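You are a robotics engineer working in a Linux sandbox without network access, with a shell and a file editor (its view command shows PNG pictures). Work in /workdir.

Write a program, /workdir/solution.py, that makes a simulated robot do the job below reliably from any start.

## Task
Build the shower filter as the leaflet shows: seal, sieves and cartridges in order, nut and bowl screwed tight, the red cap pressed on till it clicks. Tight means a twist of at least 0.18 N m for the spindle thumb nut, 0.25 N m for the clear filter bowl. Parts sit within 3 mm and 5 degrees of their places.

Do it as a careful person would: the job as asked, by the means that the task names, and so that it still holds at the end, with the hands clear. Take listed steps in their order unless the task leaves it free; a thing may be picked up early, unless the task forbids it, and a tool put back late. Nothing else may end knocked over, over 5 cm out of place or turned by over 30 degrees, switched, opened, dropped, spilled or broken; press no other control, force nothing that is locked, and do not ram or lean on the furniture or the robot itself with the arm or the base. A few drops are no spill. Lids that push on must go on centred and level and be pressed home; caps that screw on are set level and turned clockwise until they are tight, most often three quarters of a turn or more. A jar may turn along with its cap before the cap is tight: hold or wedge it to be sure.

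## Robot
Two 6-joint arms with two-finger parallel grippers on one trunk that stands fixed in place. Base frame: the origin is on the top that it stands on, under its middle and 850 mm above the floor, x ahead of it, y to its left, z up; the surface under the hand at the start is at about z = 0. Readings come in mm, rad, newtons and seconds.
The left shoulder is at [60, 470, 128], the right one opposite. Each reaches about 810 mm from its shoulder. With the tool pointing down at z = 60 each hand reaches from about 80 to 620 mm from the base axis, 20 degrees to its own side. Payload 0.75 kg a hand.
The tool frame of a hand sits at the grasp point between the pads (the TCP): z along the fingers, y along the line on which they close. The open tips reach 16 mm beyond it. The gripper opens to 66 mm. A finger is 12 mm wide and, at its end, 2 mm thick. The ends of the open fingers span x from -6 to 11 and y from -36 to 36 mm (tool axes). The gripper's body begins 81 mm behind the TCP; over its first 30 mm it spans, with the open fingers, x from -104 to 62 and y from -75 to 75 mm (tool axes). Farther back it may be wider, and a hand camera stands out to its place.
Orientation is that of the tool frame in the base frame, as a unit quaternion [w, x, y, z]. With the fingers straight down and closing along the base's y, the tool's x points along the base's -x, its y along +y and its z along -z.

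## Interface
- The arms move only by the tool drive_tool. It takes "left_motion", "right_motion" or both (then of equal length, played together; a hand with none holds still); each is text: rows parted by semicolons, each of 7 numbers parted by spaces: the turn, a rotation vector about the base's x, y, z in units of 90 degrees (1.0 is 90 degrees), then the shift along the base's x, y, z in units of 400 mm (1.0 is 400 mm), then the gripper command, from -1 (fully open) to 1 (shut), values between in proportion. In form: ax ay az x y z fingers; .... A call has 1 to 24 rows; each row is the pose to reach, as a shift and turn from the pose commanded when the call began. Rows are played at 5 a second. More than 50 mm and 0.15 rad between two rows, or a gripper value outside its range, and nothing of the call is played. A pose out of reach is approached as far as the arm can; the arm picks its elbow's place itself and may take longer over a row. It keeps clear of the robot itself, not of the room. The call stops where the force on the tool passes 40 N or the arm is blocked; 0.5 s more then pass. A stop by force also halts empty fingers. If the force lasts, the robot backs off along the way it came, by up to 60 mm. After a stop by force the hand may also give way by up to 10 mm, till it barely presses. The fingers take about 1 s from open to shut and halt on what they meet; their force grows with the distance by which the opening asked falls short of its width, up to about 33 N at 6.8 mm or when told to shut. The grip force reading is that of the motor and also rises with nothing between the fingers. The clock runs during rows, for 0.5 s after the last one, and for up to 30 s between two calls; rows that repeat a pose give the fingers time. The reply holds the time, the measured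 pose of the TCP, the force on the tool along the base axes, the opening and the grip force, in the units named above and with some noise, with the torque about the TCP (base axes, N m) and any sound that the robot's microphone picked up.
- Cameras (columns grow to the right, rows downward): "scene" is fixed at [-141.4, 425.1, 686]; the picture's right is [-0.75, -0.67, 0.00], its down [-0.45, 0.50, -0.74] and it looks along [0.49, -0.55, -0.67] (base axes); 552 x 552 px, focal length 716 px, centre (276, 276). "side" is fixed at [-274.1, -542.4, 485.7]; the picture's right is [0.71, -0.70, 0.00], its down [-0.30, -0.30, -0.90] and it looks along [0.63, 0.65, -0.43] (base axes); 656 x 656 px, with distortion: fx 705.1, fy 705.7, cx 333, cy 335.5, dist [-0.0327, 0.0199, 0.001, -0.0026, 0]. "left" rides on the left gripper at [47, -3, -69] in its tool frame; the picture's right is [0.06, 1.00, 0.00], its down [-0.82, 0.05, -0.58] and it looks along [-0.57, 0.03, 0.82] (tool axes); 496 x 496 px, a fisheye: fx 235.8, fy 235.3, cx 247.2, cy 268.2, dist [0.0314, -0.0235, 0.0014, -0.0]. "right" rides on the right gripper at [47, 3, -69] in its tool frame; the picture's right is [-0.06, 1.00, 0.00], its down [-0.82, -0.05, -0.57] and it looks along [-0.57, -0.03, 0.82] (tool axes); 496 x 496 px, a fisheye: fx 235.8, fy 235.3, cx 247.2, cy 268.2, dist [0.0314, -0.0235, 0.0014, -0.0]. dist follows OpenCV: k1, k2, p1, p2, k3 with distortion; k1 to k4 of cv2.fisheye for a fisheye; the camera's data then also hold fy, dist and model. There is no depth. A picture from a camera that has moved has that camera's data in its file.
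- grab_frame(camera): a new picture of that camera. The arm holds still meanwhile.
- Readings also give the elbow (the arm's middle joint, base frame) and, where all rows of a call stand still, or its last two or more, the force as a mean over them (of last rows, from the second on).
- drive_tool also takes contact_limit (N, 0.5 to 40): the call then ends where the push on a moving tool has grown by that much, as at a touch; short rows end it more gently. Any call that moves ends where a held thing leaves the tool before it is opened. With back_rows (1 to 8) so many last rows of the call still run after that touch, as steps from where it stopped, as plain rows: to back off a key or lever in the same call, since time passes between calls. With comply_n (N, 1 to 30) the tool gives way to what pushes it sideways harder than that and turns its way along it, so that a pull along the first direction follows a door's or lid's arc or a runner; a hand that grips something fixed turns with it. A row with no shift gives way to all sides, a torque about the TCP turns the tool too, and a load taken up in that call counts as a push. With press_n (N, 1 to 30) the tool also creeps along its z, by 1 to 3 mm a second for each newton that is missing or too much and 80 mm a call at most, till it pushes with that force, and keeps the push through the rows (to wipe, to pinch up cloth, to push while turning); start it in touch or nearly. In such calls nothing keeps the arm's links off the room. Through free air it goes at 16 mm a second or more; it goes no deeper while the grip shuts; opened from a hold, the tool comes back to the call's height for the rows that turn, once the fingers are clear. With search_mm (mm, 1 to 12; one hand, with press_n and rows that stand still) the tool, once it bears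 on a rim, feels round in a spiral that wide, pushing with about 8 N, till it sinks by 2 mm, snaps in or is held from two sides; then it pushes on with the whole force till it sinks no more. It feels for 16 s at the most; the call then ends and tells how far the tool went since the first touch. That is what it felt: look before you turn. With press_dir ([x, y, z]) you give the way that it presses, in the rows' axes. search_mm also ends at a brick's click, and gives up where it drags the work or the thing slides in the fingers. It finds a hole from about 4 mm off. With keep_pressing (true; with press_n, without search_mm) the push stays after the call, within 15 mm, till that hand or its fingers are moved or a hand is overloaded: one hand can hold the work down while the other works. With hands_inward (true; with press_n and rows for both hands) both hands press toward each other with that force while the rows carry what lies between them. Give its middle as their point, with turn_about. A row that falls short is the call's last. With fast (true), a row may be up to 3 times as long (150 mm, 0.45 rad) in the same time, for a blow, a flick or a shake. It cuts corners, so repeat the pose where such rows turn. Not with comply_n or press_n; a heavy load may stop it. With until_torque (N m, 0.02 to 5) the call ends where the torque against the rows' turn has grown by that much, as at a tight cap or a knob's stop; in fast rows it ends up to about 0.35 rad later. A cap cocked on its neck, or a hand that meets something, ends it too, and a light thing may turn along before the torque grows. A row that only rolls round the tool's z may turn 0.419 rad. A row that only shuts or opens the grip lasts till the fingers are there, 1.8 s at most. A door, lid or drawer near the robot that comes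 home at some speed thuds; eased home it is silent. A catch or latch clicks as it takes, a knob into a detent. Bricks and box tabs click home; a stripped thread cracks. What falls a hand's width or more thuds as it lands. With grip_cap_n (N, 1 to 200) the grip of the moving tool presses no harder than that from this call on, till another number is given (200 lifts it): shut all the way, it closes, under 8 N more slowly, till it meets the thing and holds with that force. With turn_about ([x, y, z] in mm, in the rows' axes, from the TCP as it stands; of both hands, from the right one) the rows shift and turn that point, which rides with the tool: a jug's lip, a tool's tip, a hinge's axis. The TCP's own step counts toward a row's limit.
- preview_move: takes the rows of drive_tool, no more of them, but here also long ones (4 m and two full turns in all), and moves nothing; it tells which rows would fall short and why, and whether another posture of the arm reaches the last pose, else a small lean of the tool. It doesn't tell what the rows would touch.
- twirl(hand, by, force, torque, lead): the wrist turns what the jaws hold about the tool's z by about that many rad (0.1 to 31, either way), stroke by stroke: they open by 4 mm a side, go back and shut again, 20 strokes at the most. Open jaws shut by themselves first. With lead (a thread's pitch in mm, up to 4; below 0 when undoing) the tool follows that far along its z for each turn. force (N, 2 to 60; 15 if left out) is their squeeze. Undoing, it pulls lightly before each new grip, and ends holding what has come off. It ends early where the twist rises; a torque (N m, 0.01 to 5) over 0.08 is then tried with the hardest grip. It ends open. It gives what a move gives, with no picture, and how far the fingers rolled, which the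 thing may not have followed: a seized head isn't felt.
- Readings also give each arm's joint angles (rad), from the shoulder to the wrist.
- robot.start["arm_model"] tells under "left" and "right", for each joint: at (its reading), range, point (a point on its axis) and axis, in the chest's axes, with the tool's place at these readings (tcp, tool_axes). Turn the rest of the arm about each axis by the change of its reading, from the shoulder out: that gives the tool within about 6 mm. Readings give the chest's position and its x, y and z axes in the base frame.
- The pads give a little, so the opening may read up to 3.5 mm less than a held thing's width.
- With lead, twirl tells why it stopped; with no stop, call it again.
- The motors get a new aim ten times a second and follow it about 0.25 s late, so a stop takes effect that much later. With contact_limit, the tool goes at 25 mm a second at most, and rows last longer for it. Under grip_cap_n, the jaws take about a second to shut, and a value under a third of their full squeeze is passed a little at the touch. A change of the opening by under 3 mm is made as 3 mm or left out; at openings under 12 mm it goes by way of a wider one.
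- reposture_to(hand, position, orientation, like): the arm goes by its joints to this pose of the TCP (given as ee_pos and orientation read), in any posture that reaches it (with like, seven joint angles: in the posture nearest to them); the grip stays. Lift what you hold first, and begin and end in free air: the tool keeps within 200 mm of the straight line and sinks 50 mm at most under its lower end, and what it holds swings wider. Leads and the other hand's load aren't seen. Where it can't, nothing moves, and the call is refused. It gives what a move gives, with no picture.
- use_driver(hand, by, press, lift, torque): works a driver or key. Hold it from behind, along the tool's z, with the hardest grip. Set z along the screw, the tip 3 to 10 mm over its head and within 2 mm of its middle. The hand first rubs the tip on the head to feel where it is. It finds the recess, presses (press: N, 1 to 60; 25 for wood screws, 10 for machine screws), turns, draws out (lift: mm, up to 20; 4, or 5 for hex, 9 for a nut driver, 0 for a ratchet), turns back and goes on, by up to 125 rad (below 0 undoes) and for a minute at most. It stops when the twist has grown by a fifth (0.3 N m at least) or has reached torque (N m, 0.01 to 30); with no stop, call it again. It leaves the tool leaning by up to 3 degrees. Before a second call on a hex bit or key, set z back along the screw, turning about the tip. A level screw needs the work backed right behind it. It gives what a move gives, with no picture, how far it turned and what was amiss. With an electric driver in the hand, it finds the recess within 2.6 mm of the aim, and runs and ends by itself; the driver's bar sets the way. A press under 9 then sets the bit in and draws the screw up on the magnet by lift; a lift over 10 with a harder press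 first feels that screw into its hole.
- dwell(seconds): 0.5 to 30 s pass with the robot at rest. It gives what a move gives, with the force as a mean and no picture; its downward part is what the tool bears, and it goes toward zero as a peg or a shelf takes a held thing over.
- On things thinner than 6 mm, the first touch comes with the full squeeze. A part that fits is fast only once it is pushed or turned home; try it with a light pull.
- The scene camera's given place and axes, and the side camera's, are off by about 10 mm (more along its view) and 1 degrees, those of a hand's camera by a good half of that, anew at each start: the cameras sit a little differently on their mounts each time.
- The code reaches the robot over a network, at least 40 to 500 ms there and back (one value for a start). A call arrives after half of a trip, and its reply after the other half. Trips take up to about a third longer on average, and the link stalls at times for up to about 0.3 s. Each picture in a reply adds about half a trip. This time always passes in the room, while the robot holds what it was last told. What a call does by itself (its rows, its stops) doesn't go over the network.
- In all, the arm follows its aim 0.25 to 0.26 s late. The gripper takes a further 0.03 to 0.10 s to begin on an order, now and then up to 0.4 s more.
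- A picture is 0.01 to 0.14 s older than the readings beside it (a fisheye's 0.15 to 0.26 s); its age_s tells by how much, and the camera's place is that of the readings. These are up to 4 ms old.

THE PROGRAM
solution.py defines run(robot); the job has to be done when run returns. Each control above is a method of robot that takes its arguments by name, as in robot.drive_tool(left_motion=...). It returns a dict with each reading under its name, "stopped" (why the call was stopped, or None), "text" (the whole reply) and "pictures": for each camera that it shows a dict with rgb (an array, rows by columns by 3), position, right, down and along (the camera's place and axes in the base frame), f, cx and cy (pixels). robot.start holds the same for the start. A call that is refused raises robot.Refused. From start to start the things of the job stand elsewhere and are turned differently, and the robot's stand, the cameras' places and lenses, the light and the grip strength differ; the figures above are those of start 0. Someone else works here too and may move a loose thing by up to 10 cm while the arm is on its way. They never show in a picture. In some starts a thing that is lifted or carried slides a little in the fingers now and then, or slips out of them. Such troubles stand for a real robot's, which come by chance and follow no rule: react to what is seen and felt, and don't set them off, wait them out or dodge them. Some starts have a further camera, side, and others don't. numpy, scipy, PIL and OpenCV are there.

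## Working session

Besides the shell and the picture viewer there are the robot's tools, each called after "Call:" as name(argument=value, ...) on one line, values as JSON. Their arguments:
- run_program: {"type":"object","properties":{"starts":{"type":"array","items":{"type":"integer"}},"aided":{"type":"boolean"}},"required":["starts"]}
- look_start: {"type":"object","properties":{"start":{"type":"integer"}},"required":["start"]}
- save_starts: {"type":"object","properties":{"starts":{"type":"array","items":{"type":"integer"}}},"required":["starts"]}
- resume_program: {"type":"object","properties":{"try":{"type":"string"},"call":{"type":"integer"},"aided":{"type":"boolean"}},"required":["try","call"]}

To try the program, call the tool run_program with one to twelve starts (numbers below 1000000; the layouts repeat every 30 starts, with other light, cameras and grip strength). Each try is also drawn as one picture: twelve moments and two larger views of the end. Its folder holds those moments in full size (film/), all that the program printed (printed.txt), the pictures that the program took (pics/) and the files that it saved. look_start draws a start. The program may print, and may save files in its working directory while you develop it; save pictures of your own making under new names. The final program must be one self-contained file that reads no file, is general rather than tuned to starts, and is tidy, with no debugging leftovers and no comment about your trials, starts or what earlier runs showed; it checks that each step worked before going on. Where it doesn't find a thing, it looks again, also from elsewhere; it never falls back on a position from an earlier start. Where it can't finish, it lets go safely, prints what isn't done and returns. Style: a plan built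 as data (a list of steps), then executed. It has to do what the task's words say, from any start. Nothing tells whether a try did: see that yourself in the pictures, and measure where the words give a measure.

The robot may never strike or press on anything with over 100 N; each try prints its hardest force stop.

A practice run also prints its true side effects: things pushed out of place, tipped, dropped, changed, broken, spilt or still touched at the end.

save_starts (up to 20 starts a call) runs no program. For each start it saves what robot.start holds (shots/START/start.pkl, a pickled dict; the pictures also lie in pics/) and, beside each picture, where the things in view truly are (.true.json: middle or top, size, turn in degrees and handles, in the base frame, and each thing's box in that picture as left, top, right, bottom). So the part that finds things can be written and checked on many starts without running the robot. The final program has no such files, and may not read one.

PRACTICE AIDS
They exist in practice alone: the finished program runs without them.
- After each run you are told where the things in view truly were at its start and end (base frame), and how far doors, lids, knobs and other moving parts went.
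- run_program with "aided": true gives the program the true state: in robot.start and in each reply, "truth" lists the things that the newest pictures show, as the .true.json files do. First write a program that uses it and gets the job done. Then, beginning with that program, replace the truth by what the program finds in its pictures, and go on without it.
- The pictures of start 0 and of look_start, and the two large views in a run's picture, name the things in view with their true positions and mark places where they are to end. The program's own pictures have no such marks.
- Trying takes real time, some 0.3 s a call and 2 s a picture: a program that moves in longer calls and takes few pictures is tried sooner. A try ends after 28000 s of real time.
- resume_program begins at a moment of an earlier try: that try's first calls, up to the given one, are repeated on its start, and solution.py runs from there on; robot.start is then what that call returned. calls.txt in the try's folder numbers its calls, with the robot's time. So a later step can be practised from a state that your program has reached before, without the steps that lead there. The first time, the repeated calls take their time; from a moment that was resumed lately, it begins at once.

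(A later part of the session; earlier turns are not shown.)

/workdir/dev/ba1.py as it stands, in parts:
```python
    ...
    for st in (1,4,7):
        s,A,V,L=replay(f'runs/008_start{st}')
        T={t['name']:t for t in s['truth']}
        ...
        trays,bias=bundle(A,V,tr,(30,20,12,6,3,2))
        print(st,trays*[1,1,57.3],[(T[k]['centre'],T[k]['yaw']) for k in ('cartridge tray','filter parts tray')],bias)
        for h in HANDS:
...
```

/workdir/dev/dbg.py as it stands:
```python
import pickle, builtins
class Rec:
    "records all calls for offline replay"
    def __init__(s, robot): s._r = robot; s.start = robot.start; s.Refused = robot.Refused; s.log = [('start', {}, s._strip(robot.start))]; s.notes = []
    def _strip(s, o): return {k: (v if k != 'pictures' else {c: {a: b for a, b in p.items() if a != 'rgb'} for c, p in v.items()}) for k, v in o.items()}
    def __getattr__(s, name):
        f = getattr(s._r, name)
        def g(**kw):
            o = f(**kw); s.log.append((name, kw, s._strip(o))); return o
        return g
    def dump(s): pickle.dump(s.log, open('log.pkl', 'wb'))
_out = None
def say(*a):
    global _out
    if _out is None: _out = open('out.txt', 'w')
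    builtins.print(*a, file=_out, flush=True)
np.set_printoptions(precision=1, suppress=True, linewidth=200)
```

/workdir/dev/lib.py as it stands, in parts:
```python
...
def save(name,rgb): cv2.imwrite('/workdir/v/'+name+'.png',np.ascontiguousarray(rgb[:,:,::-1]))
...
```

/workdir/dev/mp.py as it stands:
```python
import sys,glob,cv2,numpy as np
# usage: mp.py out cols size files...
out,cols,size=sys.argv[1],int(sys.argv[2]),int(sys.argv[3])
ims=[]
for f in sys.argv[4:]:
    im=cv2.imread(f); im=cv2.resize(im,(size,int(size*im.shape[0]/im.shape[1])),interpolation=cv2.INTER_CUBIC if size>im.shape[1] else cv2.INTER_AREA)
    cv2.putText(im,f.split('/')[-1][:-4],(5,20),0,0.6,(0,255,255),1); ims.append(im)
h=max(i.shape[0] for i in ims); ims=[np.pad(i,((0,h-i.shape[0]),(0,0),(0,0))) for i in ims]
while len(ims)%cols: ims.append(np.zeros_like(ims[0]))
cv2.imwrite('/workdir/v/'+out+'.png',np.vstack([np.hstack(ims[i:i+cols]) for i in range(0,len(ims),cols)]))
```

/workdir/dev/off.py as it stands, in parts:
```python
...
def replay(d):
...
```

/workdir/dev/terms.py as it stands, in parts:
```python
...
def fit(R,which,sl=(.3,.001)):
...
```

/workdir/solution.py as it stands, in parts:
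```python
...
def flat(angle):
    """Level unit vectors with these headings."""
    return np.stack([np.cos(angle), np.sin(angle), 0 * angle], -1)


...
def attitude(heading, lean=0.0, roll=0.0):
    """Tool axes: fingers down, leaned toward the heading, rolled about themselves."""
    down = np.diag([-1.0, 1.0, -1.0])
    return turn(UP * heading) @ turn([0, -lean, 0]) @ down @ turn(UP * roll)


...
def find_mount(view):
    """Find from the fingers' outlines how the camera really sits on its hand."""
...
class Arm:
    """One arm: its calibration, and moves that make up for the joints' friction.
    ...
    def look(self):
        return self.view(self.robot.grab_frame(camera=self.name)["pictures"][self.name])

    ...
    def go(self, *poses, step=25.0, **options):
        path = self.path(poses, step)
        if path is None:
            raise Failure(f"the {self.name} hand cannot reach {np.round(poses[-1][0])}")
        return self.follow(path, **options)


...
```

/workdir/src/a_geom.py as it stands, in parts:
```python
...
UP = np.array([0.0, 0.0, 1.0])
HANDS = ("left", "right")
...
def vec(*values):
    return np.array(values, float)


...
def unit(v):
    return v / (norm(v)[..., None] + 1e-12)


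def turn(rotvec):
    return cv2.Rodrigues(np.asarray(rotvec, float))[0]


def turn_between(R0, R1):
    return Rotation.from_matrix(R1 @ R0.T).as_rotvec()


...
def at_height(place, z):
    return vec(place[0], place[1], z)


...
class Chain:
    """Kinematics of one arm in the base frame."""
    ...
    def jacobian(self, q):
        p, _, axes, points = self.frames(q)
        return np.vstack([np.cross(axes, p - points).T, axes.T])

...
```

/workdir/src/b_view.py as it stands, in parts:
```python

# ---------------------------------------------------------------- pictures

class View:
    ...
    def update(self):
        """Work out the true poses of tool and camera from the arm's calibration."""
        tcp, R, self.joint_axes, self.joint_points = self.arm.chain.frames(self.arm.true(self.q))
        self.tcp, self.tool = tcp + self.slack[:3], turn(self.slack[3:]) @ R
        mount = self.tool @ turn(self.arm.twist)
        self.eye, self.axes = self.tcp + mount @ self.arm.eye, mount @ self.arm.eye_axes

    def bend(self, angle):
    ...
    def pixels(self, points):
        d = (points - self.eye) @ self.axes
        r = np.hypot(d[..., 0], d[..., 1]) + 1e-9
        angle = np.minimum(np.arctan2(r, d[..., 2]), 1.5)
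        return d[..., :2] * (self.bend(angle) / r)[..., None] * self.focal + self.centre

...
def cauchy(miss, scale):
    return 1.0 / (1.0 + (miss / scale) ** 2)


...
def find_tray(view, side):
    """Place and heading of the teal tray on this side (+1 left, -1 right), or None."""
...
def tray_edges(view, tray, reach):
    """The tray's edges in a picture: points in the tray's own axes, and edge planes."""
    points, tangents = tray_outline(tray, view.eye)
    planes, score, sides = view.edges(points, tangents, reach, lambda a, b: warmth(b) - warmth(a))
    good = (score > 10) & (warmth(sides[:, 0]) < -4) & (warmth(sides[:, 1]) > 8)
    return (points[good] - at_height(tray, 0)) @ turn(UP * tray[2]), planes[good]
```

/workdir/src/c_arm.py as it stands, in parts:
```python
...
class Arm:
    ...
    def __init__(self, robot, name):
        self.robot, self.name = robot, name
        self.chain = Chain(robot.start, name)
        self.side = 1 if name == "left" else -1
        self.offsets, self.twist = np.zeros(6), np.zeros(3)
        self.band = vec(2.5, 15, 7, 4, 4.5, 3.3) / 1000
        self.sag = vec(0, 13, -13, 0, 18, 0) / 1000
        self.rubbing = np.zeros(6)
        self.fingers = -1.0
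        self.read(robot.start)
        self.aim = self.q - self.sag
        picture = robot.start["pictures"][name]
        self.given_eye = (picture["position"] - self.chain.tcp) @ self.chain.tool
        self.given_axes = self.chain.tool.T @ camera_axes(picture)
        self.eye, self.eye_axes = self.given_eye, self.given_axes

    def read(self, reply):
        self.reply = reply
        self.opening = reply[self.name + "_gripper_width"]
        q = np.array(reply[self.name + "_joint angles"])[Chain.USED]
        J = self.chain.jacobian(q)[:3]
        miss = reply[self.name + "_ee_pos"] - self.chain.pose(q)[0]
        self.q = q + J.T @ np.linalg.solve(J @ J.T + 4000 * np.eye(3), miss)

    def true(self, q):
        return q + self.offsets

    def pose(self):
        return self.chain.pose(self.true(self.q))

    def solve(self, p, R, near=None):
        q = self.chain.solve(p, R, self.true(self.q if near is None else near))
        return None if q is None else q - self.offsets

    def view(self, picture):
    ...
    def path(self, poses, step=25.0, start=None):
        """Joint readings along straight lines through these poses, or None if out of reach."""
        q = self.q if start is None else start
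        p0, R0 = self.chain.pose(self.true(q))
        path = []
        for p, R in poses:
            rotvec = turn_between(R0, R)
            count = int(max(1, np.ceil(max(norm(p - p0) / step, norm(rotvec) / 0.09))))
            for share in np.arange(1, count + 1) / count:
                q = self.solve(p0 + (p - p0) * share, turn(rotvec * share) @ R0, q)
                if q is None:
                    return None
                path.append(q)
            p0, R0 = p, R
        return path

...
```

```bash
cd /workdir && cat > /tmp/t.py <<'E'
import sys; sys.path.insert(0,'/workdir/dev')
from terms import *
import itertools
al=['base','tilt','sag','hyst','gain','eye','len']
res=[]
for k in (2,3,4):
    for w in itertools.combinations(al,k):
        o=[fit(R,w) for R in D]; res.append((sum(a[0] for a in o),w))
for r in sorted(res)[:8]: print(r)
for r in sorted(r for r in res if len(r[1])==2)[:4]: print(r)
for r in sorted(r for r in res if len(r[1])==3)[:4]: print(r)
w=['tilt','sag','hyst','gain','eye','len']
np.set_printoptions(precision=1)
for R in D:
    c,x,S,P=fit(R,w)
    print(R[0]['st'],R[0]['h'],'off',x[:9]*1000,'tilt',x[9:11]*1000,'sag',x[11:15]*1000,'hyst',x[15:21]*1000,'gain',x[21:27]*1000,'eye',x[27:30],'len',x[30:32],'trays',x[32:38]*[1,1,57,1,1,57])
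E
python3 /tmp/t.py; python3 dev/ba1.py | grep -v '^left\|^right'
```

```text
(np.float64(907.6936247318068), ('tilt', 'gain', 'eye', 'len'))
(np.float64(941.5777443007177), ('base', 'tilt', 'gain', 'eye'))
(np.float64(942.3798265349751), ('tilt', 'sag', 'gain', 'eye'))
(np.float64(973.0939940122652), ('tilt', 'hyst', 'gain', 'eye'))
(np.float64(994.8454282740661), ('tilt', 'gain', 'eye'))
(np.float64(1011.5206542377149), ('tilt', 'sag', 'eye', 'len'))
(np.float64(1056.6391422932124), ('base', 'tilt', 'sag', 'eye'))
(np.float64(1080.1225470061818), ('sag', 'gain', 'eye', 'len'))
(np.float64(1236.8678441121892), ('gain', 'eye'))
(np.float64(1336.2632074514906), ('tilt', 'eye'))
(np.float64(1424.771981422823), ('sag', 'eye'))
(np.float64(1439.7449096542862), ('tilt', 'gain'))
(np.float64(994.8454282740661), ('tilt', 'gain', 'eye'))
(np.float64(1131.8909821005568), ('gain', 'eye', 'len'))
(np.float64(1155.4293822118757), ('tilt', 'sag', 'eye'))
(np.float64(1167.8559838551405), ('sag', 'gain', 'eye'))
1 left off [-0.6 -5.6  7.8 49.1 -1.3 17.5  3.8  1.9  0.3] tilt [-6.9 -9.4] sag [0.6 2.1 6.  1.5] hyst [-0.1 -0.1 -0.1 -0.1  0.1 -0.1] gain [ 2.2  6.2  4.2  2.2  2.5 -0.4] eye [-1.2 -0.2  0.2] len [0.2 1. ] trays [-11.   -8.2  -1.7 -23.8  -9.5  -1.7]
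1 right off [  0.5   6.6   1.7 -69.1 -65.9 -10.5  -5.4  -3.5   0.1] tilt [1.2 3.7] sag [-0.8 -3.2  2.1 -7.5] hyst [-0.2 -0.1 -0.2  0.1 -0.2 -0.1] gain [ 1.8 12.5  3.8  2.4 -1.9  1.5] eye [ 0.3 -0.4 -1. ] len [-1.4  0.7] trays [23.9 -9.7 -2.1  8.  -9.9 -2.1]
4 left off [ -0.3 -13.8  -1.1  17.   30.4 -17.    7.7  -0.7   0.4] tilt [ 4.3 -1.6] sag [ 0.4  2.7  7.  -6. ] hyst [-0.1 -0.3 -0.1  0.   0.   0.2] gain [-0.1  1.4  0.3  5.5 -1.1 -2.2] eye [1.2 0.5 0.4] len [1.  2.4] trays [ -5.2  -6.7  -0.9 -11.6  -8.2  -1. ]
4 right off [ -0.2   5.7   7.4  58.   -2.2 -29.1  -3.6  -1.1   0. ] tilt [10.3 -3.3] sag [ 0.3 -1.1 13.   0.9] hyst [-0.1 -0.2 -0.2  0.  -0.1 -0.2] gain [-1.9 -0.  -1.3  7.2  0.2  1.2] eye [-0.4  0.6 -0.6] len [0.6 1.4] trays [-6.8  4.9  0.5 -2.8  4.6  0.6]
7 left off [  0.4   0.7 -10.  -78.9 -32.8 -40.6   8.2   1.1   0.5] tilt [8.1 0. ] sag [-0.3  1.1 -7.2  2.6] hyst [-0.1  0.1 -0.1 -0.  -0.2 -0.2] gain [-2.2  5.6  3.9 -2.1  4.  -0.8] eye [ 1.1  0.6 -1. ] len [-1.3 -0.8] trays [ 6.8  7.1  1.6 18.3  6.8  1.6]
7 right off [  0.2   7.9 -14.2 -37.4 -20.9  -1.3  -2.7  -2.7   0.3] tilt [4.9 2. ] sag [ 1.1 -1.6 24.1  4.5] hyst [-0.1 -0.1 -0.2  0.1 -0.1  0. ] gain [-0.1  4.3 10.1 11.2  6.6  0.7] eye [-0.8  0.6 -2.2] len [-3.8 -2.3] trays [ 7.4 -5.7 -0.7  2.5 -4.6 -0.7]
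1 [[ 302.72  171.98   91.53]
 [ 311.57 -258.94   90.86]] [([298.0, 170.0, 6.0], -89.0), ([300.0, -260.0, 6.0], -90.0)] [0.16 0.11]
4 [[ 246.54  162.77   90.39]
 [ 244.99 -243.28   89.71]] [([250.0, 160.0, 6.0], -90.0), ([246.0, -246.0, 6.0], -91.0)] [ 0.1  -0.01]
7 [[ 206.47  160.66   89.93]
 [ 205.91 -259.43   89.96]] [([200.0, 160.0, 6.0], -90.0), ([200.0, -260.0, 6.0], -90.0)] [ 0.06 -0.15]
```

```bash
cd /workdir && python3 - <<'E'
import re
a=open('src/a_geom.py').read()
a+='''

class RealChain(Chain):
    """The arm as it really is at given readings, with the errors that calibration finds."""

    SPREAD = vec(0.015, 0.01, 0.01, 0.05, 0.05, 0.05,      # joint zeros
                 *[0.007] * 6,                             # joint gains
                 3, 3, 3, 0.008, 0.008,                    # shift and tilt of the foot
                 1, 1, 1, 0.005, 0.005, 0.005)             # shift and twist of the camera mount

    def __init__(self, start, hand):
        super().__init__(start, hand)
        self.errors = np.zeros(len(self.SPREAD))

    def frames(self, q):
        zeros, gains, shift, tilt, _ = np.split(self.errors, [6, 12, 15, 17])
        p, R, axes, points = super().frames(q + zeros + gains * (q - self.zero))
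        B = turn([*tilt, 0])
        shift = shift + points[0] - B @ points[0]
        return B @ p + shift, B @ R, axes @ B.T, points @ B.T + shift

    def error_slopes(self, q):
        """How each error shifts the camera's mount and turns it about the TCP."""
        p, R, _, points = self.frames(q)
        J, level, none = self.jacobian(q), np.eye(3)[:2], np.zeros((3, 3))
        tilt = np.vstack([np.cross(level, p - points[0]).T, level.T])
        return np.hstack([J, J * (q - self.zero), np.eye(6)[:, :3], tilt, np.block([[R, none], [none, R]])])
'''
open('src/a_geom.py','w').write(a)
b=open('src/b_view.py').read()
b=b.replace('''        tcp, R, self.joint_axes, self.joint_points = self.arm.chain.frames(self.arm.true(self.q))
        self.tcp, self.tool = tcp + self.slack[:3], turn(self.slack[3:]) @ R
        mount = self.tool @ turn(self.arm.twist)
        self.eye, self.axes = self.tcp + mount @ self.arm.eye, mount @ self.arm.eye_axes
''','''        tcp, R = self.arm.real.pose(self.q)
        self.tcp, self.tool = tcp + self.slack[:3], turn(self.slack[3:]) @ R
        shift, twist = np.split(self.arm.real.errors[-6:], 2)
        mount = self.tool @ turn(twist)
        self.eye, self.axes = self.tcp + mount @ (self.arm.eye + shift), mount @ self.arm.eye_axes
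''')
b+='''

class Survey:
    """Calibrates both arms against the trays' edges, with every picture that is taken."""

    SLACK = np.diag(np.repeat([0.6, 0.002], 3) ** -2.0)

    def __init__(self, arms, trays):
        self.arms, self.trays, self.views = list(arms), np.array(trays), []

    def tray_terms(self, view):
        """Misses of a picture's tray edges, and their slopes by its pose and the trays' poses."""
        misses, rows = [], []
        for k, (tray, (local, planes)) in enumerate(zip(self.trays, view.tray_edges)):
            arms = local @ turn(UP * tray[2]).T
            miss, slopes = view.misses(arms + at_height(tray, 0), planes)
            by_tray = np.zeros((len(miss), 6))
            by_tray[:, 3 * k:3 * k + 3] = np.c_[slopes[:, :2], np.cross(arms, slopes)[:, 2]]
            by_turn = np.cross(arms + at_height(tray, 0) - view.tcp, slopes)
            misses.append(miss)
            rows.append(np.c_[-slopes, -by_turn, by_tray])
        return np.concatenate(misses), np.vstack(rows)

    def adjust(self):
        """One Gauss-Newton step for the arms' errors, the trays and each picture's own slack."""
        size = len(RealChain.SPREAD)
        H = np.diag(np.r_[RealChain.SPREAD, RealChain.SPREAD, [100, 100, 1] * 2] ** -2.0)
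        b = H @ np.r_[self.arms[0].real.errors, self.arms[1].real.errors, np.zeros(6)]
        own_terms = []
        for view in self.views:
            miss, rows = self.tray_terms(view)
            weight = cauchy(miss, max(view.reach / 6, 0.4)) / max(view.reach / 4, 0.5) ** 2
            own, shared = rows[:, :6], np.zeros((len(miss), len(b)))
            first = size * self.arms.index(view.arm)
            shared[:, first:first + size] = own @ view.arm.real.error_slopes(view.q)
            shared[:, -6:] = rows[:, 6:]
            inverse = np.linalg.inv(own.T * weight @ own + self.SLACK)
            link, pull = shared.T * weight @ own, own.T @ (weight * miss) + self.SLACK @ view.slack
            H += shared.T * weight @ shared - link @ inverse @ link.T
            b += shared.T @ (weight * miss) - link @ inverse @ pull
            own_terms.append((inverse, link, pull))
        step = -np.linalg.solve(H, b)
        for arm, change in zip(self.arms, np.split(step[:-6], 2)):
            arm.real.errors += change
        self.trays += step[-6:].reshape(2, 3)
        for view, (inverse, link, pull) in zip(self.views, own_terms):
            view.slack = view.slack - inverse @ (pull + link.T @ step)
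            view.update()

    def add(self, views, reaches=(6, 3, 2)):
        """Take these pictures in, looking for their edges within ever fewer pixels."""
        self.views += [view for view in views if view not in self.views]
        for reach in reaches:
            for view in views:
                view.reach, view.tray_edges = reach, [tray_edges(view, tray, reach) for tray in self.trays]
            for _ in range(3 if reach > 6 else 1):
                self.adjust()
        self.adjust()

    def agreement(self, view):
        """How many of a picture's tray edges lie where the calibration puts them."""
        return int((np.abs(self.tray_terms(view)[0]) < 0.6).sum())
'''
open('src/b_view.py','w').write(b)
c=open('src/c_arm.py').read()
c=c.replace("self.chain = Chain(robot.start, name)\n","self.chain, self.real = Chain(robot.start, name), RealChain(robot.start, name)\n")
c=c.replace("        self.offsets, self.twist = np.zeros(6), np.zeros(3)\n","")
c=c.replace('''    def true(self, q):
        return q + self.offsets

    def pose(self):
        return self.chain.pose(self.true(self.q))

    def solve(self, p, R, near=None):
        q = self.chain.solve(p, R, self.true(self.q if near is None else near))
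        return None if q is None else q - self.offsets
''','''    def pose(self):
        return self.real.pose(self.q)
''')
c=c.replace("self.chain.pose(self.true(q))","self.real.pose(q)").replace("q = self.solve(p0 +","q = self.real.solve(p0 +")
open('src/c_arm.py','w').write(c)
E
cat > /tmp/t.py <<'E'
import sys,time; sys.path.insert(0,'/workdir/dev')
from off import *
for st in (1,4,7):
  for sub in (1,7):
    s,A,V,L=replay(f'runs/008_start{st}')
    T={t['name']:t for t in s['truth']}
    tr=[find_tray(A[h].view(s['pictures'][h]),A[h].side) for h in HANDS]
    S=Survey(A.values(),tr); t=time.time(); S.add(V[::sub],(30,20,12,6,3,2)); 
    print(st,sub,time.time()-t,(S.trays*[1,1,57.3]).ravel(),[(T[k]['centre'][:2],T[k]['yaw']) for k in ('cartridge tray','filter parts tray')])
    if sub>1:
        for v in V: v.update()
        ch=[]
        for v in V:
            if v in S.views: continue
            v.update(); e,a=v.eye.copy(),v.axes.copy(); S.add([v]); ch.append(np.r_[v.eye-e,turn_between(a,v.axes)*57.3])
        print('pred err',np.std(ch,0),np.abs(ch).max(0))
    for h in HANDS: print(h,np.std([v.slack for v in S.views if v.arm.name==h],0)*[1,1,1,57,57,57],min(S.agreement(v) for v in S.views))
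E
python3 /tmp/t.py
```

```text
1 1 1.2144110202789307 [ 301.88  170.16   91.32  309.13 -259.63   90.65] [([298.0, 170.0], -89.0), ([300.0, -260.0], -90.0)]
left [0.16 0.21 0.22 0.05 0.03 0.03] 77
right [0.22 0.25 0.19 0.04 0.02 0.04] 77
1 7 0.1803138256072998 [ 301.91  170.21   91.23  308.42 -259.31   90.57] [([298.0, 170.0], -89.0), ([300.0, -260.0], -90.0)]
pred err [0.25 0.32 0.24 0.07 0.04 0.04] [0.7  0.86 0.51 0.18 0.11 0.12]
left [0.16 0.21 0.23 0.05 0.03 0.03] 77
right [0.22 0.25 0.19 0.04 0.02 0.04] 77
4 1 1.2450311183929443 [ 244.96  162.91   90.4   243.46 -242.99   89.71] [([250.0, 160.0], -90.0), ([246.0, -246.0], -91.0)]
left [0.18 0.23 0.23 0.05 0.04 0.03] 68
right [0.16 0.28 0.19 0.04 0.02 0.04] 68
4 7 0.1843400001525879 [ 244.39  163.31   90.48  243.44 -242.95   89.79] [([250.0, 160.0], -90.0), ([246.0, -246.0], -91.0)]
pred err [0.22 0.33 0.26 0.05 0.04 0.05] [0.51 0.98 0.82 0.15 0.12 0.16]
left [0.19 0.23 0.23 0.05 0.04 0.03] 68
right [0.16 0.29 0.2  0.05 0.02 0.05] 68
7 1 1.1817140579223633 [ 205.83  162.45   90.13  206.75 -258.35   90.15] [([200.0, 160.0], -90.0), ([200.0, -260.0], -90.0)]
left [0.17 0.18 0.2  0.04 0.03 0.05] 80
right [0.15 0.26 0.18 0.04 0.03 0.04] 80
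7 7 0.17265868186950684 [ 205.67  162.33   90.2   207.03 -258.18   90.18] [([200.0, 160.0], -90.0), ([200.0, -260.0], -90.0)]
pred err [0.23 0.31 0.22 0.05 0.05 0.06] [0.85 0.82 0.61 0.15 0.14 0.22]
left [0.17 0.18 0.21 0.04 0.03 0.05] 80
right [0.15 0.26 0.18 0.04 0.03 0.04] 80
```

```bash
cd /workdir && cat > dev/x0.py <<'E'

def radial(arm, p):
    return np.arctan2(p[1] - arm.chain.points[0][1], p[0] - arm.chain.points[0][0])

def park(a):
    p, R = a.pose()
    a.go(*[(at_height(p, 200), R)] * int(p[2] < 190), (vec(200, 330 * a.side, 260), attitude(-0.8 * a.side)))

def calibrate(robot):
    A = {h: Arm(robot, h) for h in HANDS}
    V = [A[h].view(robot.start['pictures'][h]) for h in HANDS]
    for v in V: say('mount', find_mount(v), v.arm.eye - v.arm.given_eye)
    trays = [find_tray(v, v.arm.side) for v in V]
    park(A['right'])
    for a, t in zip(A.values(), trays):
        for dx, inward, z, swing, lean, roll in ((10, 70, 230, 0.6, 0, 0), (0, 110, 200, 0, 0.6, 0), (-30, 0, 190, -0.3, 0.3, 0.7), (20, -20, 200, 0.5, 0.1, -0.6), (-20, 20, 190, 0, 0, 0)):
            p = vec(t[0] + dx, t[1] - a.side * inward, z)
            a.go((p, attitude(radial(a, p) + swing * a.side, lean, roll)))
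            V.append(a.look())
        park(a)
    S = Survey(A.values(), trays); S.add(V, (30, 20, 12, 6, 3, 2))
    say('trays', S.trays, [S.agreement(v) for v in V])
    T = robot.start['truth']; N = {t['name']: np.array(t['centre']) for t in T}
    a, b = N['cartridge tray'], N['filter parts tray']; c, d = at_height(S.trays[0], 6), at_height(S.trays[1], 6)
    Rz = turn(UP * (np.arctan2(*(c - d)[1::-1]) - np.arctan2(*(a - b)[1::-1])))
    tomap = lambda p: Rz @ (np.array(p) - (a + b) / 2) + (c + d) / 2
    return A, S, tomap
E
cat > dev/e6.py <<'E'
def run(robot):
    robot = Rec(robot)
    try:
        A, S, tomap = calibrate(robot)
        T = {t['name']: tomap(t['centre']) for t in robot.start['truth']}
        H = T['filter head']; L, R = A['left'], A['right']
        def see(a, p, Rm):
            try: a.go((p, Rm))
            except Failure as e: say(e); return
            v = a.look(); S.add([v]); say(a.name, p, a.pose()[0] - p, a.reply['stopped'], S.agreement(v), v.slack[:3])
        h = radial(L, H)
        see(L, at_height(H, 200), attitude(h, 0.6))
        see(L, at_height(H, 170), attitude(h, 0.6))
        see(L, at_height(H, 170) - flat(h) * 50, attitude(h, 0.6))
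        see(L, at_height(H, 110) - flat(h) * 60, attitude(h, 0.7))
        see(L, at_height(H, 60) - flat(h) * 70, attitude(h, 0.8))
        see(L, at_height(H, 110) - flat(h) * 90, attitude(h, 0.6))
        park(L)
        h = radial(R, H)
        see(R, at_height(H, 200), attitude(h, 0))
        see(R, at_height(H, 170), attitude(h, 0))
        see(R, at_height(H, 175), attitude(h, 0.6))
        see(R, at_height(H, 180) - flat(0.3) * 60, attitude(0.3, 0.6))
        see(R, at_height(H, 130) - flat(0.3) * 60, attitude(0.3, 0.6))
        see(R, at_height(H, 200) - flat(0.3) * 60, attitude(0.3, 0.3))
        park(R)
    finally:
        robot.dump()
E
cat > mk <<'E'
#!/bin/bash
cd /workdir; cat src/*.py dev/dbg.py "$@" > solution.py; python3 -m py_compile solution.py
E
chmod +x mk; ./mk dev/x0.py dev/e6.py
```

```text
(no output)
```

Call:
run_program(starts=[0,7], aided=true)

```text
start 0: the program ran to its end; ended at 73 s after 50 calls; force stops 0; side effects: none; picture: runs/009_start0/film.png
truly, at the start (base frame, mm): filter head middle [321.0, -82.0, 71.0], turned -84.0 degrees; seal ring middle [255.0, -291.0, 14.0], turned -91.0 degrees; sieve disc middle [331.0, 195.0, 8.0], turned -92.0 degrees; sieve disc middle [330.0, 135.0, 8.0], turned -92.0 degrees; white floss cartridge middle [257.0, 106.0, 15.0], turned -92.0 degrees; black carbon cartridge middle [260.0, 228.0, 15.0], turned -92.0 degrees; orange bead cartridge middle [259.0, 167.0, 15.0], turned -92.0 degrees; spindle thumb nut middle [252.0, -201.0, 11.0], turned -91.0 degrees; clear filter bowl middle [323.0, -207.0, 69.0], turned -91.0 degrees; red vent cap middle [330.0, -293.0, 12.0], turned -91.0 degrees; filter parts tray middle [291.0, -247.0, 6.0], turned -91.0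 degrees; shower filter leaflet middle [550.0, -50.0, 133.0], turned -90.0 degrees; cartridge tray middle [294.0, 166.0, 6.0], turned -92.0 degrees
truly, at the end (base frame, mm): filter head middle [321.0, -82.0, 71.0], turned -84.0 degrees; seal ring middle [255.0, -291.0, 14.0], turned -91.0 degrees; sieve disc middle [331.0, 195.0, 8.0], turned -92.0 degrees; sieve disc middle [330.0, 135.0, 8.0], turned -92.0 degrees; white floss cartridge middle [257.0, 106.0, 15.0], turned -92.0 degrees; black carbon cartridge middle [260.0, 228.0, 15.0], turned -92.0 degrees; orange bead cartridge middle [259.0, 167.0, 15.0], turned -92.0 degrees; spindle thumb nut middle [252.0, -201.0, 11.0], turned -91.0 degrees; clear filter bowl middle [323.0, -207.0, 69.0], turned -91.0 degrees; red vent cap middle [330.0, -293.0, 12.0], turned -91.0 degrees; filter parts tray middle [291.0, -247.0, 6.0], turned -91.0 degrees; cartridge tray middle [294.0, 166.0, 6.0], turned -92.0 degrees

start 7: the program ran to its end; ended at 79 s after 50 calls; force stops 0; side effects: none; picture: runs/009_start7/film.png
truly, at the start (base frame, mm): filter head middle [185.0, -82.0, 71.0], turned -78.0 degrees; seal ring middle [165.0, -305.0, 14.0], turned -90.0 degrees; sieve disc middle [237.0, 190.0, 8.0], turned -90.0 degrees; sieve disc middle [237.0, 130.0, 8.0], turned -90.0 degrees; white floss cartridge middle [165.0, 99.0, 15.0], turned -90.0 degrees; black carbon cartridge middle [165.0, 221.0, 15.0], turned -90.0 degrees; orange bead cartridge middle [165.0, 160.0, 15.0], turned -90.0 degrees; spindle thumb nut middle [160.0, -215.0, 11.0], turned -90.0 degrees; clear filter bowl middle [232.0, -220.0, 69.0], turned -90.0 degrees; red vent cap middle [240.0, -305.0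, 12.0], turned -90.0 degrees; shower filter leaflet middle [450.0, -50.0, 133.0], turned -90.0 degrees; cartridge tray middle [200.0, 160.0, 6.0], turned -90.0 degrees; filter parts tray middle [200.0, -260.0, 6.0], turned -90.0 degrees
truly, at the end (base frame, mm): filter head middle [185.0, -82.0, 71.0], turned -78.0 degrees; seal ring middle [165.0, -305.0, 14.0], turned -90.0 degrees; sieve disc middle [237.0, 190.0, 8.0], turned -90.0 degrees; sieve disc middle [237.0, 130.0, 8.0], turned -90.0 degrees; white floss cartridge middle [165.0, 99.0, 15.0], turned -90.0 degrees; black carbon cartridge middle [165.0, 221.0, 15.0], turned -90.0 degrees; orange bead cartridge middle [165.0, 160.0, 15.0], turned -90.0 degrees; spindle thumb nut middle [160.0, -215.0, 11.0], turned -90.0 degrees; clear filter bowl middle [232.0, -220.0, 69.0], turned -90.0 degrees; red vent cap middle [240.0, -305.0, 12.0], turned -90.0 degrees; filter parts tray middle [200.0, -260.0, 6.0], turned -90.0 degrees; cartridge tray middle [200.0, 160.0, 6.0], turned -90.0 degrees; shower filter leaflet middle [450.0, -50.0, 133.0], turned -90.0 degrees
```

```bash
cd /workdir && cat runs/009_start0/out.txt; python3 dev/mp.py m 4 496 $(ls runs/009_start0/pics/*.png | tail -12)
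```

```text
mount 0.9838709677419355 [-3.3 -3.6  5.1]
mount 0.9838709677419355 [ 3.3  3.3 -7.5]
trays [[ 290.5  164.9    1.5]
 [ 288.9 -247.     1.6]] [170, 185, 187, 100, 175, 129, 161, 185, 130, 173, 119, 170]
left [318.4 -82.4 200. ] [ 0.2 -4.4 -6.4] None 94 [-0.1  0.4  0. ]
left [318.4 -82.4 170. ] [-0.1 -0.3 -8.4] None 88 [-0.3 -0.1  0.2]
left [297.2 -37.1 170. ] [-0.4  0.6  4.6] None 78 [-0.1 -0.2  0.5]
left [293.  -28.1 110. ] [-0.7  3.4 -0.8] None 62 [-0.  -0.3  0.5]
left [288.7 -19.   60. ] [-2.4  0.6  9.8] None 38 [-0.1 -0.3  0.6]
left [280.2  -0.9 110. ] [ 1.4  0.7 -5.5] None 46 [ 0.1 -0.3 -0.1]
right [318.4 -82.4 200. ] [ 0.6  0.8 -4. ] None 116 [-0.1  0.1 -0.1]
right [318.4 -82.4 170. ] [ 0.7  0.8 -2.9] None 104 [0.  0.1 0.1]
right [318.4 -82.4 175. ] [-1.7 -2.3  2.3] None 110 [-0.1 -0.1  0.1]
right [ 261.1 -100.1  180. ] [-1.6  1.7  1. ] None 156 [-0.4 -0.2 -0.3]
right [ 261.1 -100.1  130. ] [-3.  -1.3  0.8] None 149 [-0.4 -0.1  0.4]
right [ 261.1 -100.1  200. ] [ 1.2  2.7 -2.3] None 196 [-0.2  0.   0. ]
```

View /workdir/v/m.png

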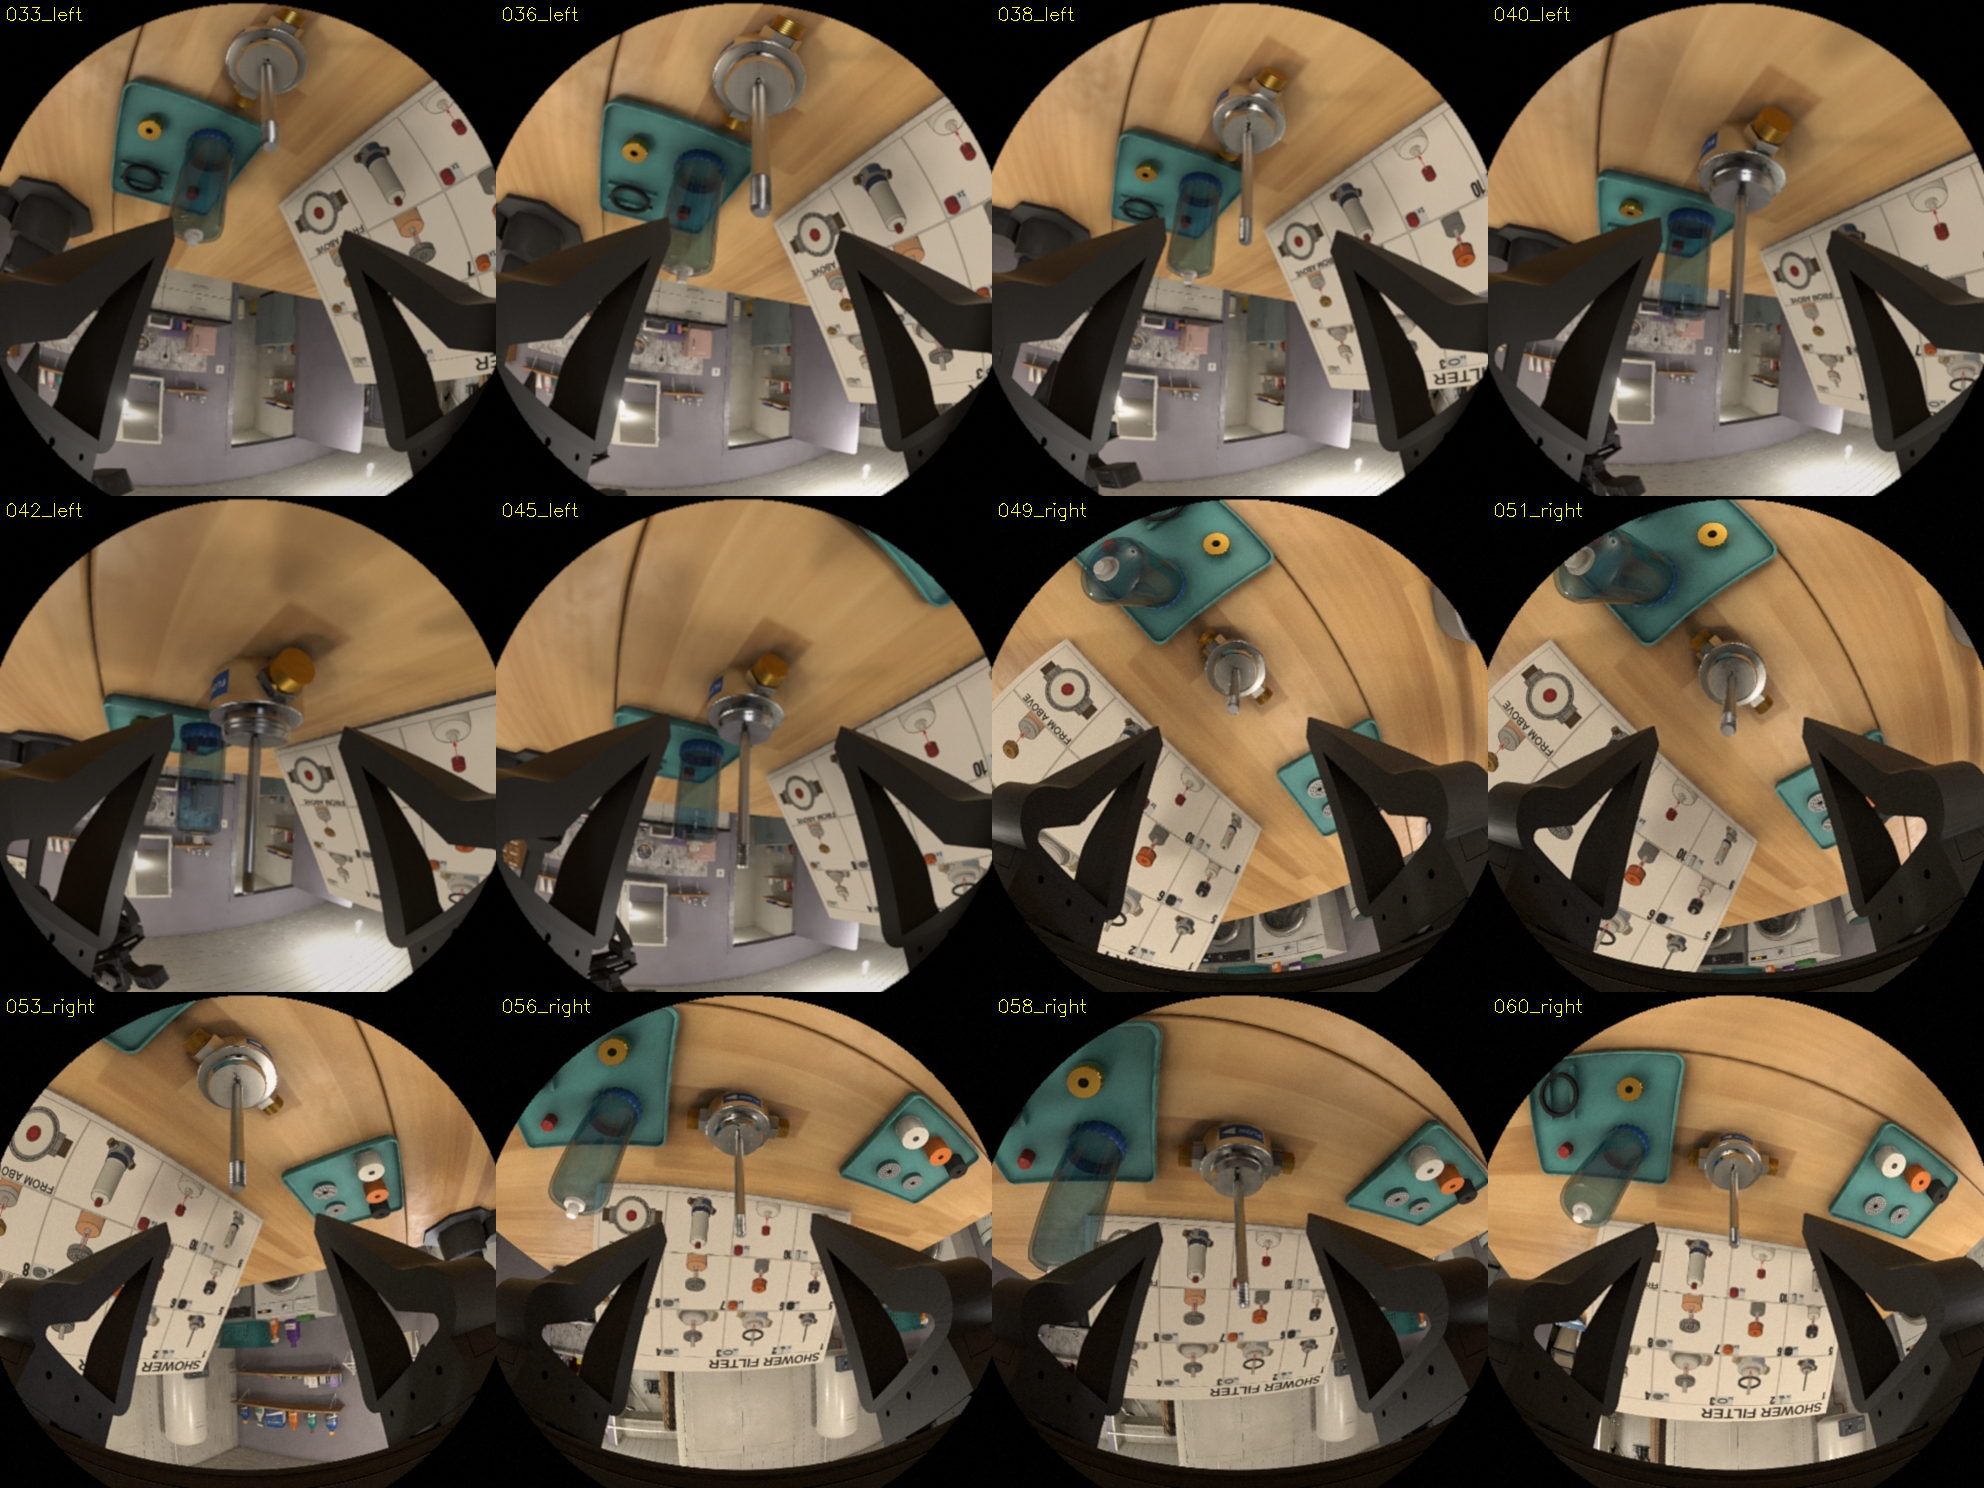

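```bash
cd /workdir && cat >> dev/off.py <<'E'
def survey(d,n=10):
    st,A,V,L=replay(d)
    V0=[A[h].view(st['pictures'][h]) for h in HANDS]
    for v in V0: v.q=v.arm.chain.zero.copy(); v.opening=st[v.arm.name+'_gripper_width']; v.update()
    S=Survey(A.values(),[find_tray(v,v.arm.side) for v in V0]); S.add(V0+V[:n],(30,20,12,6,3,2))
    for v in V[n:]: v.update(); S.add([v])
    N={t['name']:np.array(t['centre']) for t in st['truth']} if 'truth' in st else None
    tomap=None
    if N:
        a,b=N['cartridge tray'],N['filter parts tray']; c,e=at_height(S.trays[0],6),at_height(S.trays[1],6)
        Rz=turn(UP*(np.arctan2(*(c-e)[1::-1])-np.arctan2(*(a-b)[1::-1]))); tomap=lambda p: Rz@(np.array(p)-(a+b)/2)+(c+e)/2
    return st,A,V,L,S,tomap
def upright(v,c,half,z0,z1,k=6,grid=10):
    "picture on the vertical plane through c facing the camera"
    n=unit(np.cross(at_height(c,0)-at_height(v.eye,0),UP))
    X,Z=np.meshgrid(np.arange(-half*k,half*k)/k,np.arange(z1*k,z0*k,-1)/k)
    uv=v.pixels(at_height(c,0)+X[...,None]*n+Z[...,None]*UP).astype(np.float32)
    im=cv2.remap(v.raw,uv[...,0],uv[...,1],cv2.INTER_CUBIC)
    def to(P):
        m=np.cross(UP,n); d=P-v.eye; Q=v.eye+d*((at_height(c,0)-v.eye)@m/(d@m))[...,None]
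        return np.stack([((Q-at_height(c,0))@n+half)*k,(z1-Q[...,2])*k],-1)
    if grid:
        for z in range(int(np.ceil(z0/grid))*grid,z1,grid):
            y=int((z1-z)*k); im[y-1:y,:12]=(255,0,255); cv2.putText(im,str(z),(14,y+4),0,.4,(255,0,255))
        for x in range(-(half//grid)*grid,half,grid): im[-10:,int((x+half)*k)]=(255,0,255)
    return im,to
def lines(im,to,W,col=(0,255,0)):
    for w in W: cv2.polylines(im,[np.round(to(w)*16).astype(np.int32)],False,col,1,cv2.LINE_AA,4)
    return im
E
cat > /tmp/t.py <<'E'
import sys,time; sys.path.insert(0,'/workdir/dev')
from off import *
ims=[]
for d in ('runs/009_start0','runs/009_start7'):
    st,A,V,L,S,tomap=survey(d)
    H=tomap([t for t in st['truth'] if t['name']=='filter head'][0]['centre'])
    W=V[10:]
    for i in (4,5):
        print(W[i].eye-at_height(H,0)); ims.append(upright(W[i],H,42,-10,155,k=6)[0])
save('m',np.hstack(ims))
E
python3 /tmp/t.py
```

```text
[-70.79 126.84  82.82]
[-73.16 141.13 133.68]
[-41.36 141.15  72.35]
[-42.05 158.4  134.21]
```

View /workdir/v/m.png

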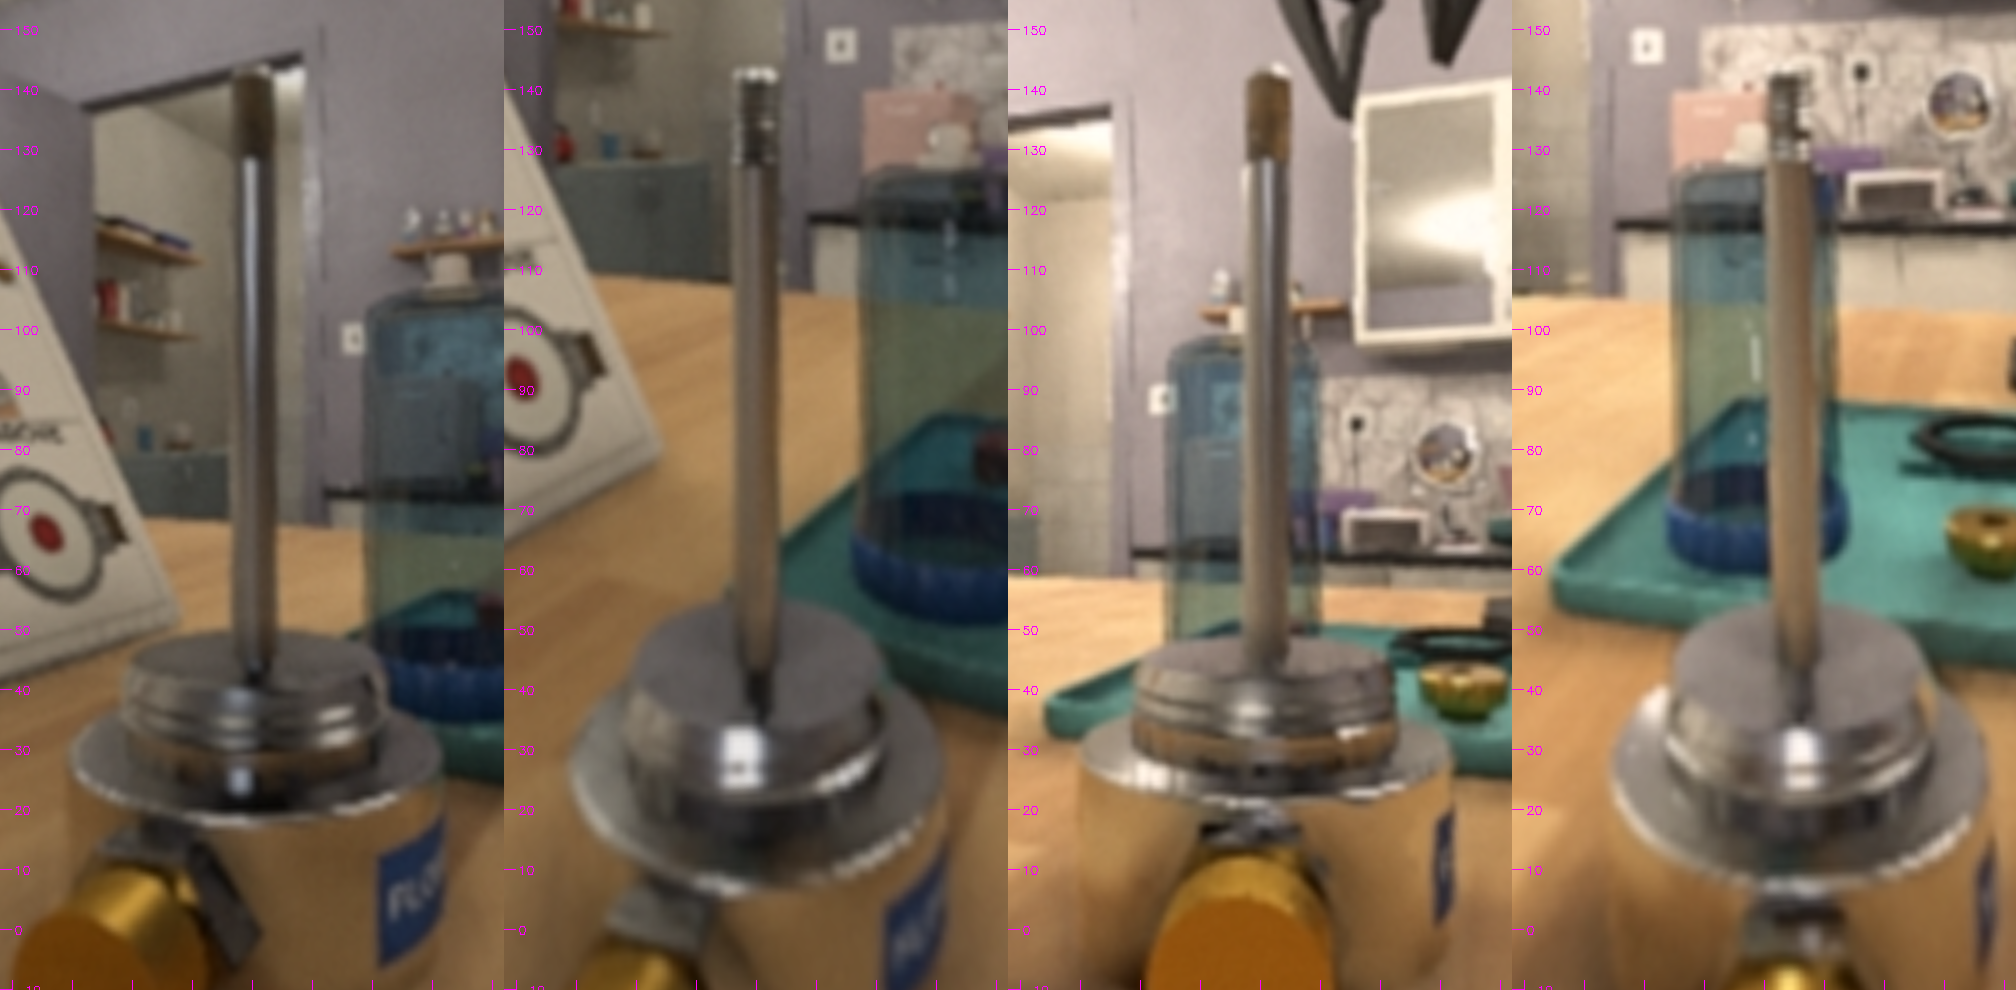

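```bash
cd /workdir && cat > dev/e7.py <<'E'
def run(robot):
    robot = Rec(robot)
    try:
        A, S, tomap = calibrate(robot)
        T = {t['name']: tomap(t['centre']) for t in robot.start['truth']}
        H = T['filter head']; L, R = A['left'], A['right']
        def see(a, p, Rm):
            try: a.go((p, Rm))
            except Failure as e: say(e); return
            v = a.look(); S.add([v]); say(a.name, p, a.pose()[0] - p, a.reply['stopped'], S.agreement(v), v.slack[:3])
        h = radial(L, H)
        for n in ('sieve disc', 'white floss cartridge', 'black carbon cartridge'):
            see(L, at_height(T[n], 90), attitude(h, 0.6))
            see(L, at_height(T[n], 60), attitude(h, 0.6))
        park(L)
        N, B, C, Z = (T[k] for k in ('spindle thumb nut', 'clear filter bowl', 'red vent cap', 'seal ring'))
        see(R, at_height(Z, 160), attitude(0.5, 0.6))
        see(R, at_height(Z, 60), attitude(0.5, 0.6))
        see(R, at_height(N, 60) - flat(0) * 20, attitude(0.3, 0.7))
        see(R, at_height(N, 35) - flat(0) * 40, attitude(0.3, 0.85))
        see(R, at_height(B, 120) - flat(0.5) * 70, attitude(0.5, 0.7))
        see(R, at_height(B, 170) - flat(0.5) * 50, attitude(0.5, 0.6))
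        see(R, at_height(B, 170), attitude(0.5, 0.6))
        see(R, at_height(B, 170), attitude(0.5, 0))
        see(R, at_height(C, 170) - flat(1) * 30, attitude(1, 0.7))
        see(R, at_height(C, 45) - flat(1) * 20, attitude(1, 0.8))
        see(R, at_height(C, 170) - flat(1) * 30, attitude(1, 0.7))
        park(R)
    finally:
        robot.dump()
E
./mk dev/x0.py dev/e7.py
```

```text
(no output)
```

Call:
run_program(starts=[3], aided=true)

```text
start 3: the program ran to its end; ended at 113 s after 60 calls; force stops 0; side effects: none; picture: runs/010_start3/film.png
truly, at the start (base frame, mm): filter head middle [279.0, -63.0, 71.0], turned -94.0 degrees; seal ring middle [266.0, -301.0, 14.0], turned -90.0 degrees; sieve disc middle [337.0, 190.0, 8.0], turned -90.0 degrees; sieve disc middle [337.0, 130.0, 8.0], turned -90.0 degrees; white floss cartridge middle [265.0, 99.0, 15.0], turned -90.0 degrees; black carbon cartridge middle [265.0, 221.0, 15.0], turned -90.0 degrees; orange bead cartridge middle [265.0, 160.0, 15.0], turned -90.0 degrees; spindle thumb nut middle [261.0, -211.0, 11.0], turned -90.0 degrees; clear filter bowl middle [333.0, -216.0, 69.0], turned -90.0 degrees; red vent cap middle [341.0, -301.0, 12.0], turned -90.0 degrees; cartridge tray middle [300.0, 160.0, 6.0], turned -90.0 degrees; shower filter leaflet middle [550.0, -50.0, 133.0], turned -90.0 degrees; filter parts tray middle [301.0, -256.0, 6.0], turned -90.0 degrees
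truly, at the end (base frame, mm): filter head middle [279.0, -63.0, 71.0], turned -94.0 degrees; seal ring middle [266.0, -301.0, 14.0], turned -90.0 degrees; sieve disc middle [337.0, 190.0, 8.0], turned -90.0 degrees; sieve disc middle [337.0, 130.0, 8.0], turned -90.0 degrees; white floss cartridge middle [265.0, 99.0, 15.0], turned -90.0 degrees; black carbon cartridge middle [265.0, 221.0, 15.0], turned -90.0 degrees; orange bead cartridge middle [265.0, 160.0, 15.0], turned -90.0 degrees; spindle thumb nut middle [261.0, -211.0, 11.0], turned -90.0 degrees; clear filter bowl middle [333.0, -216.0, 69.0], turned -90.0 degrees; red vent cap middle [341.0, -301.0, 12.0], turned -90.0 degrees; filter parts tray middle [301.0, -256.0, 6.0], turned -90.0 degrees; cartridge tray middle [300.0, 160.0, 6.0], turned -90.0 degrees
```

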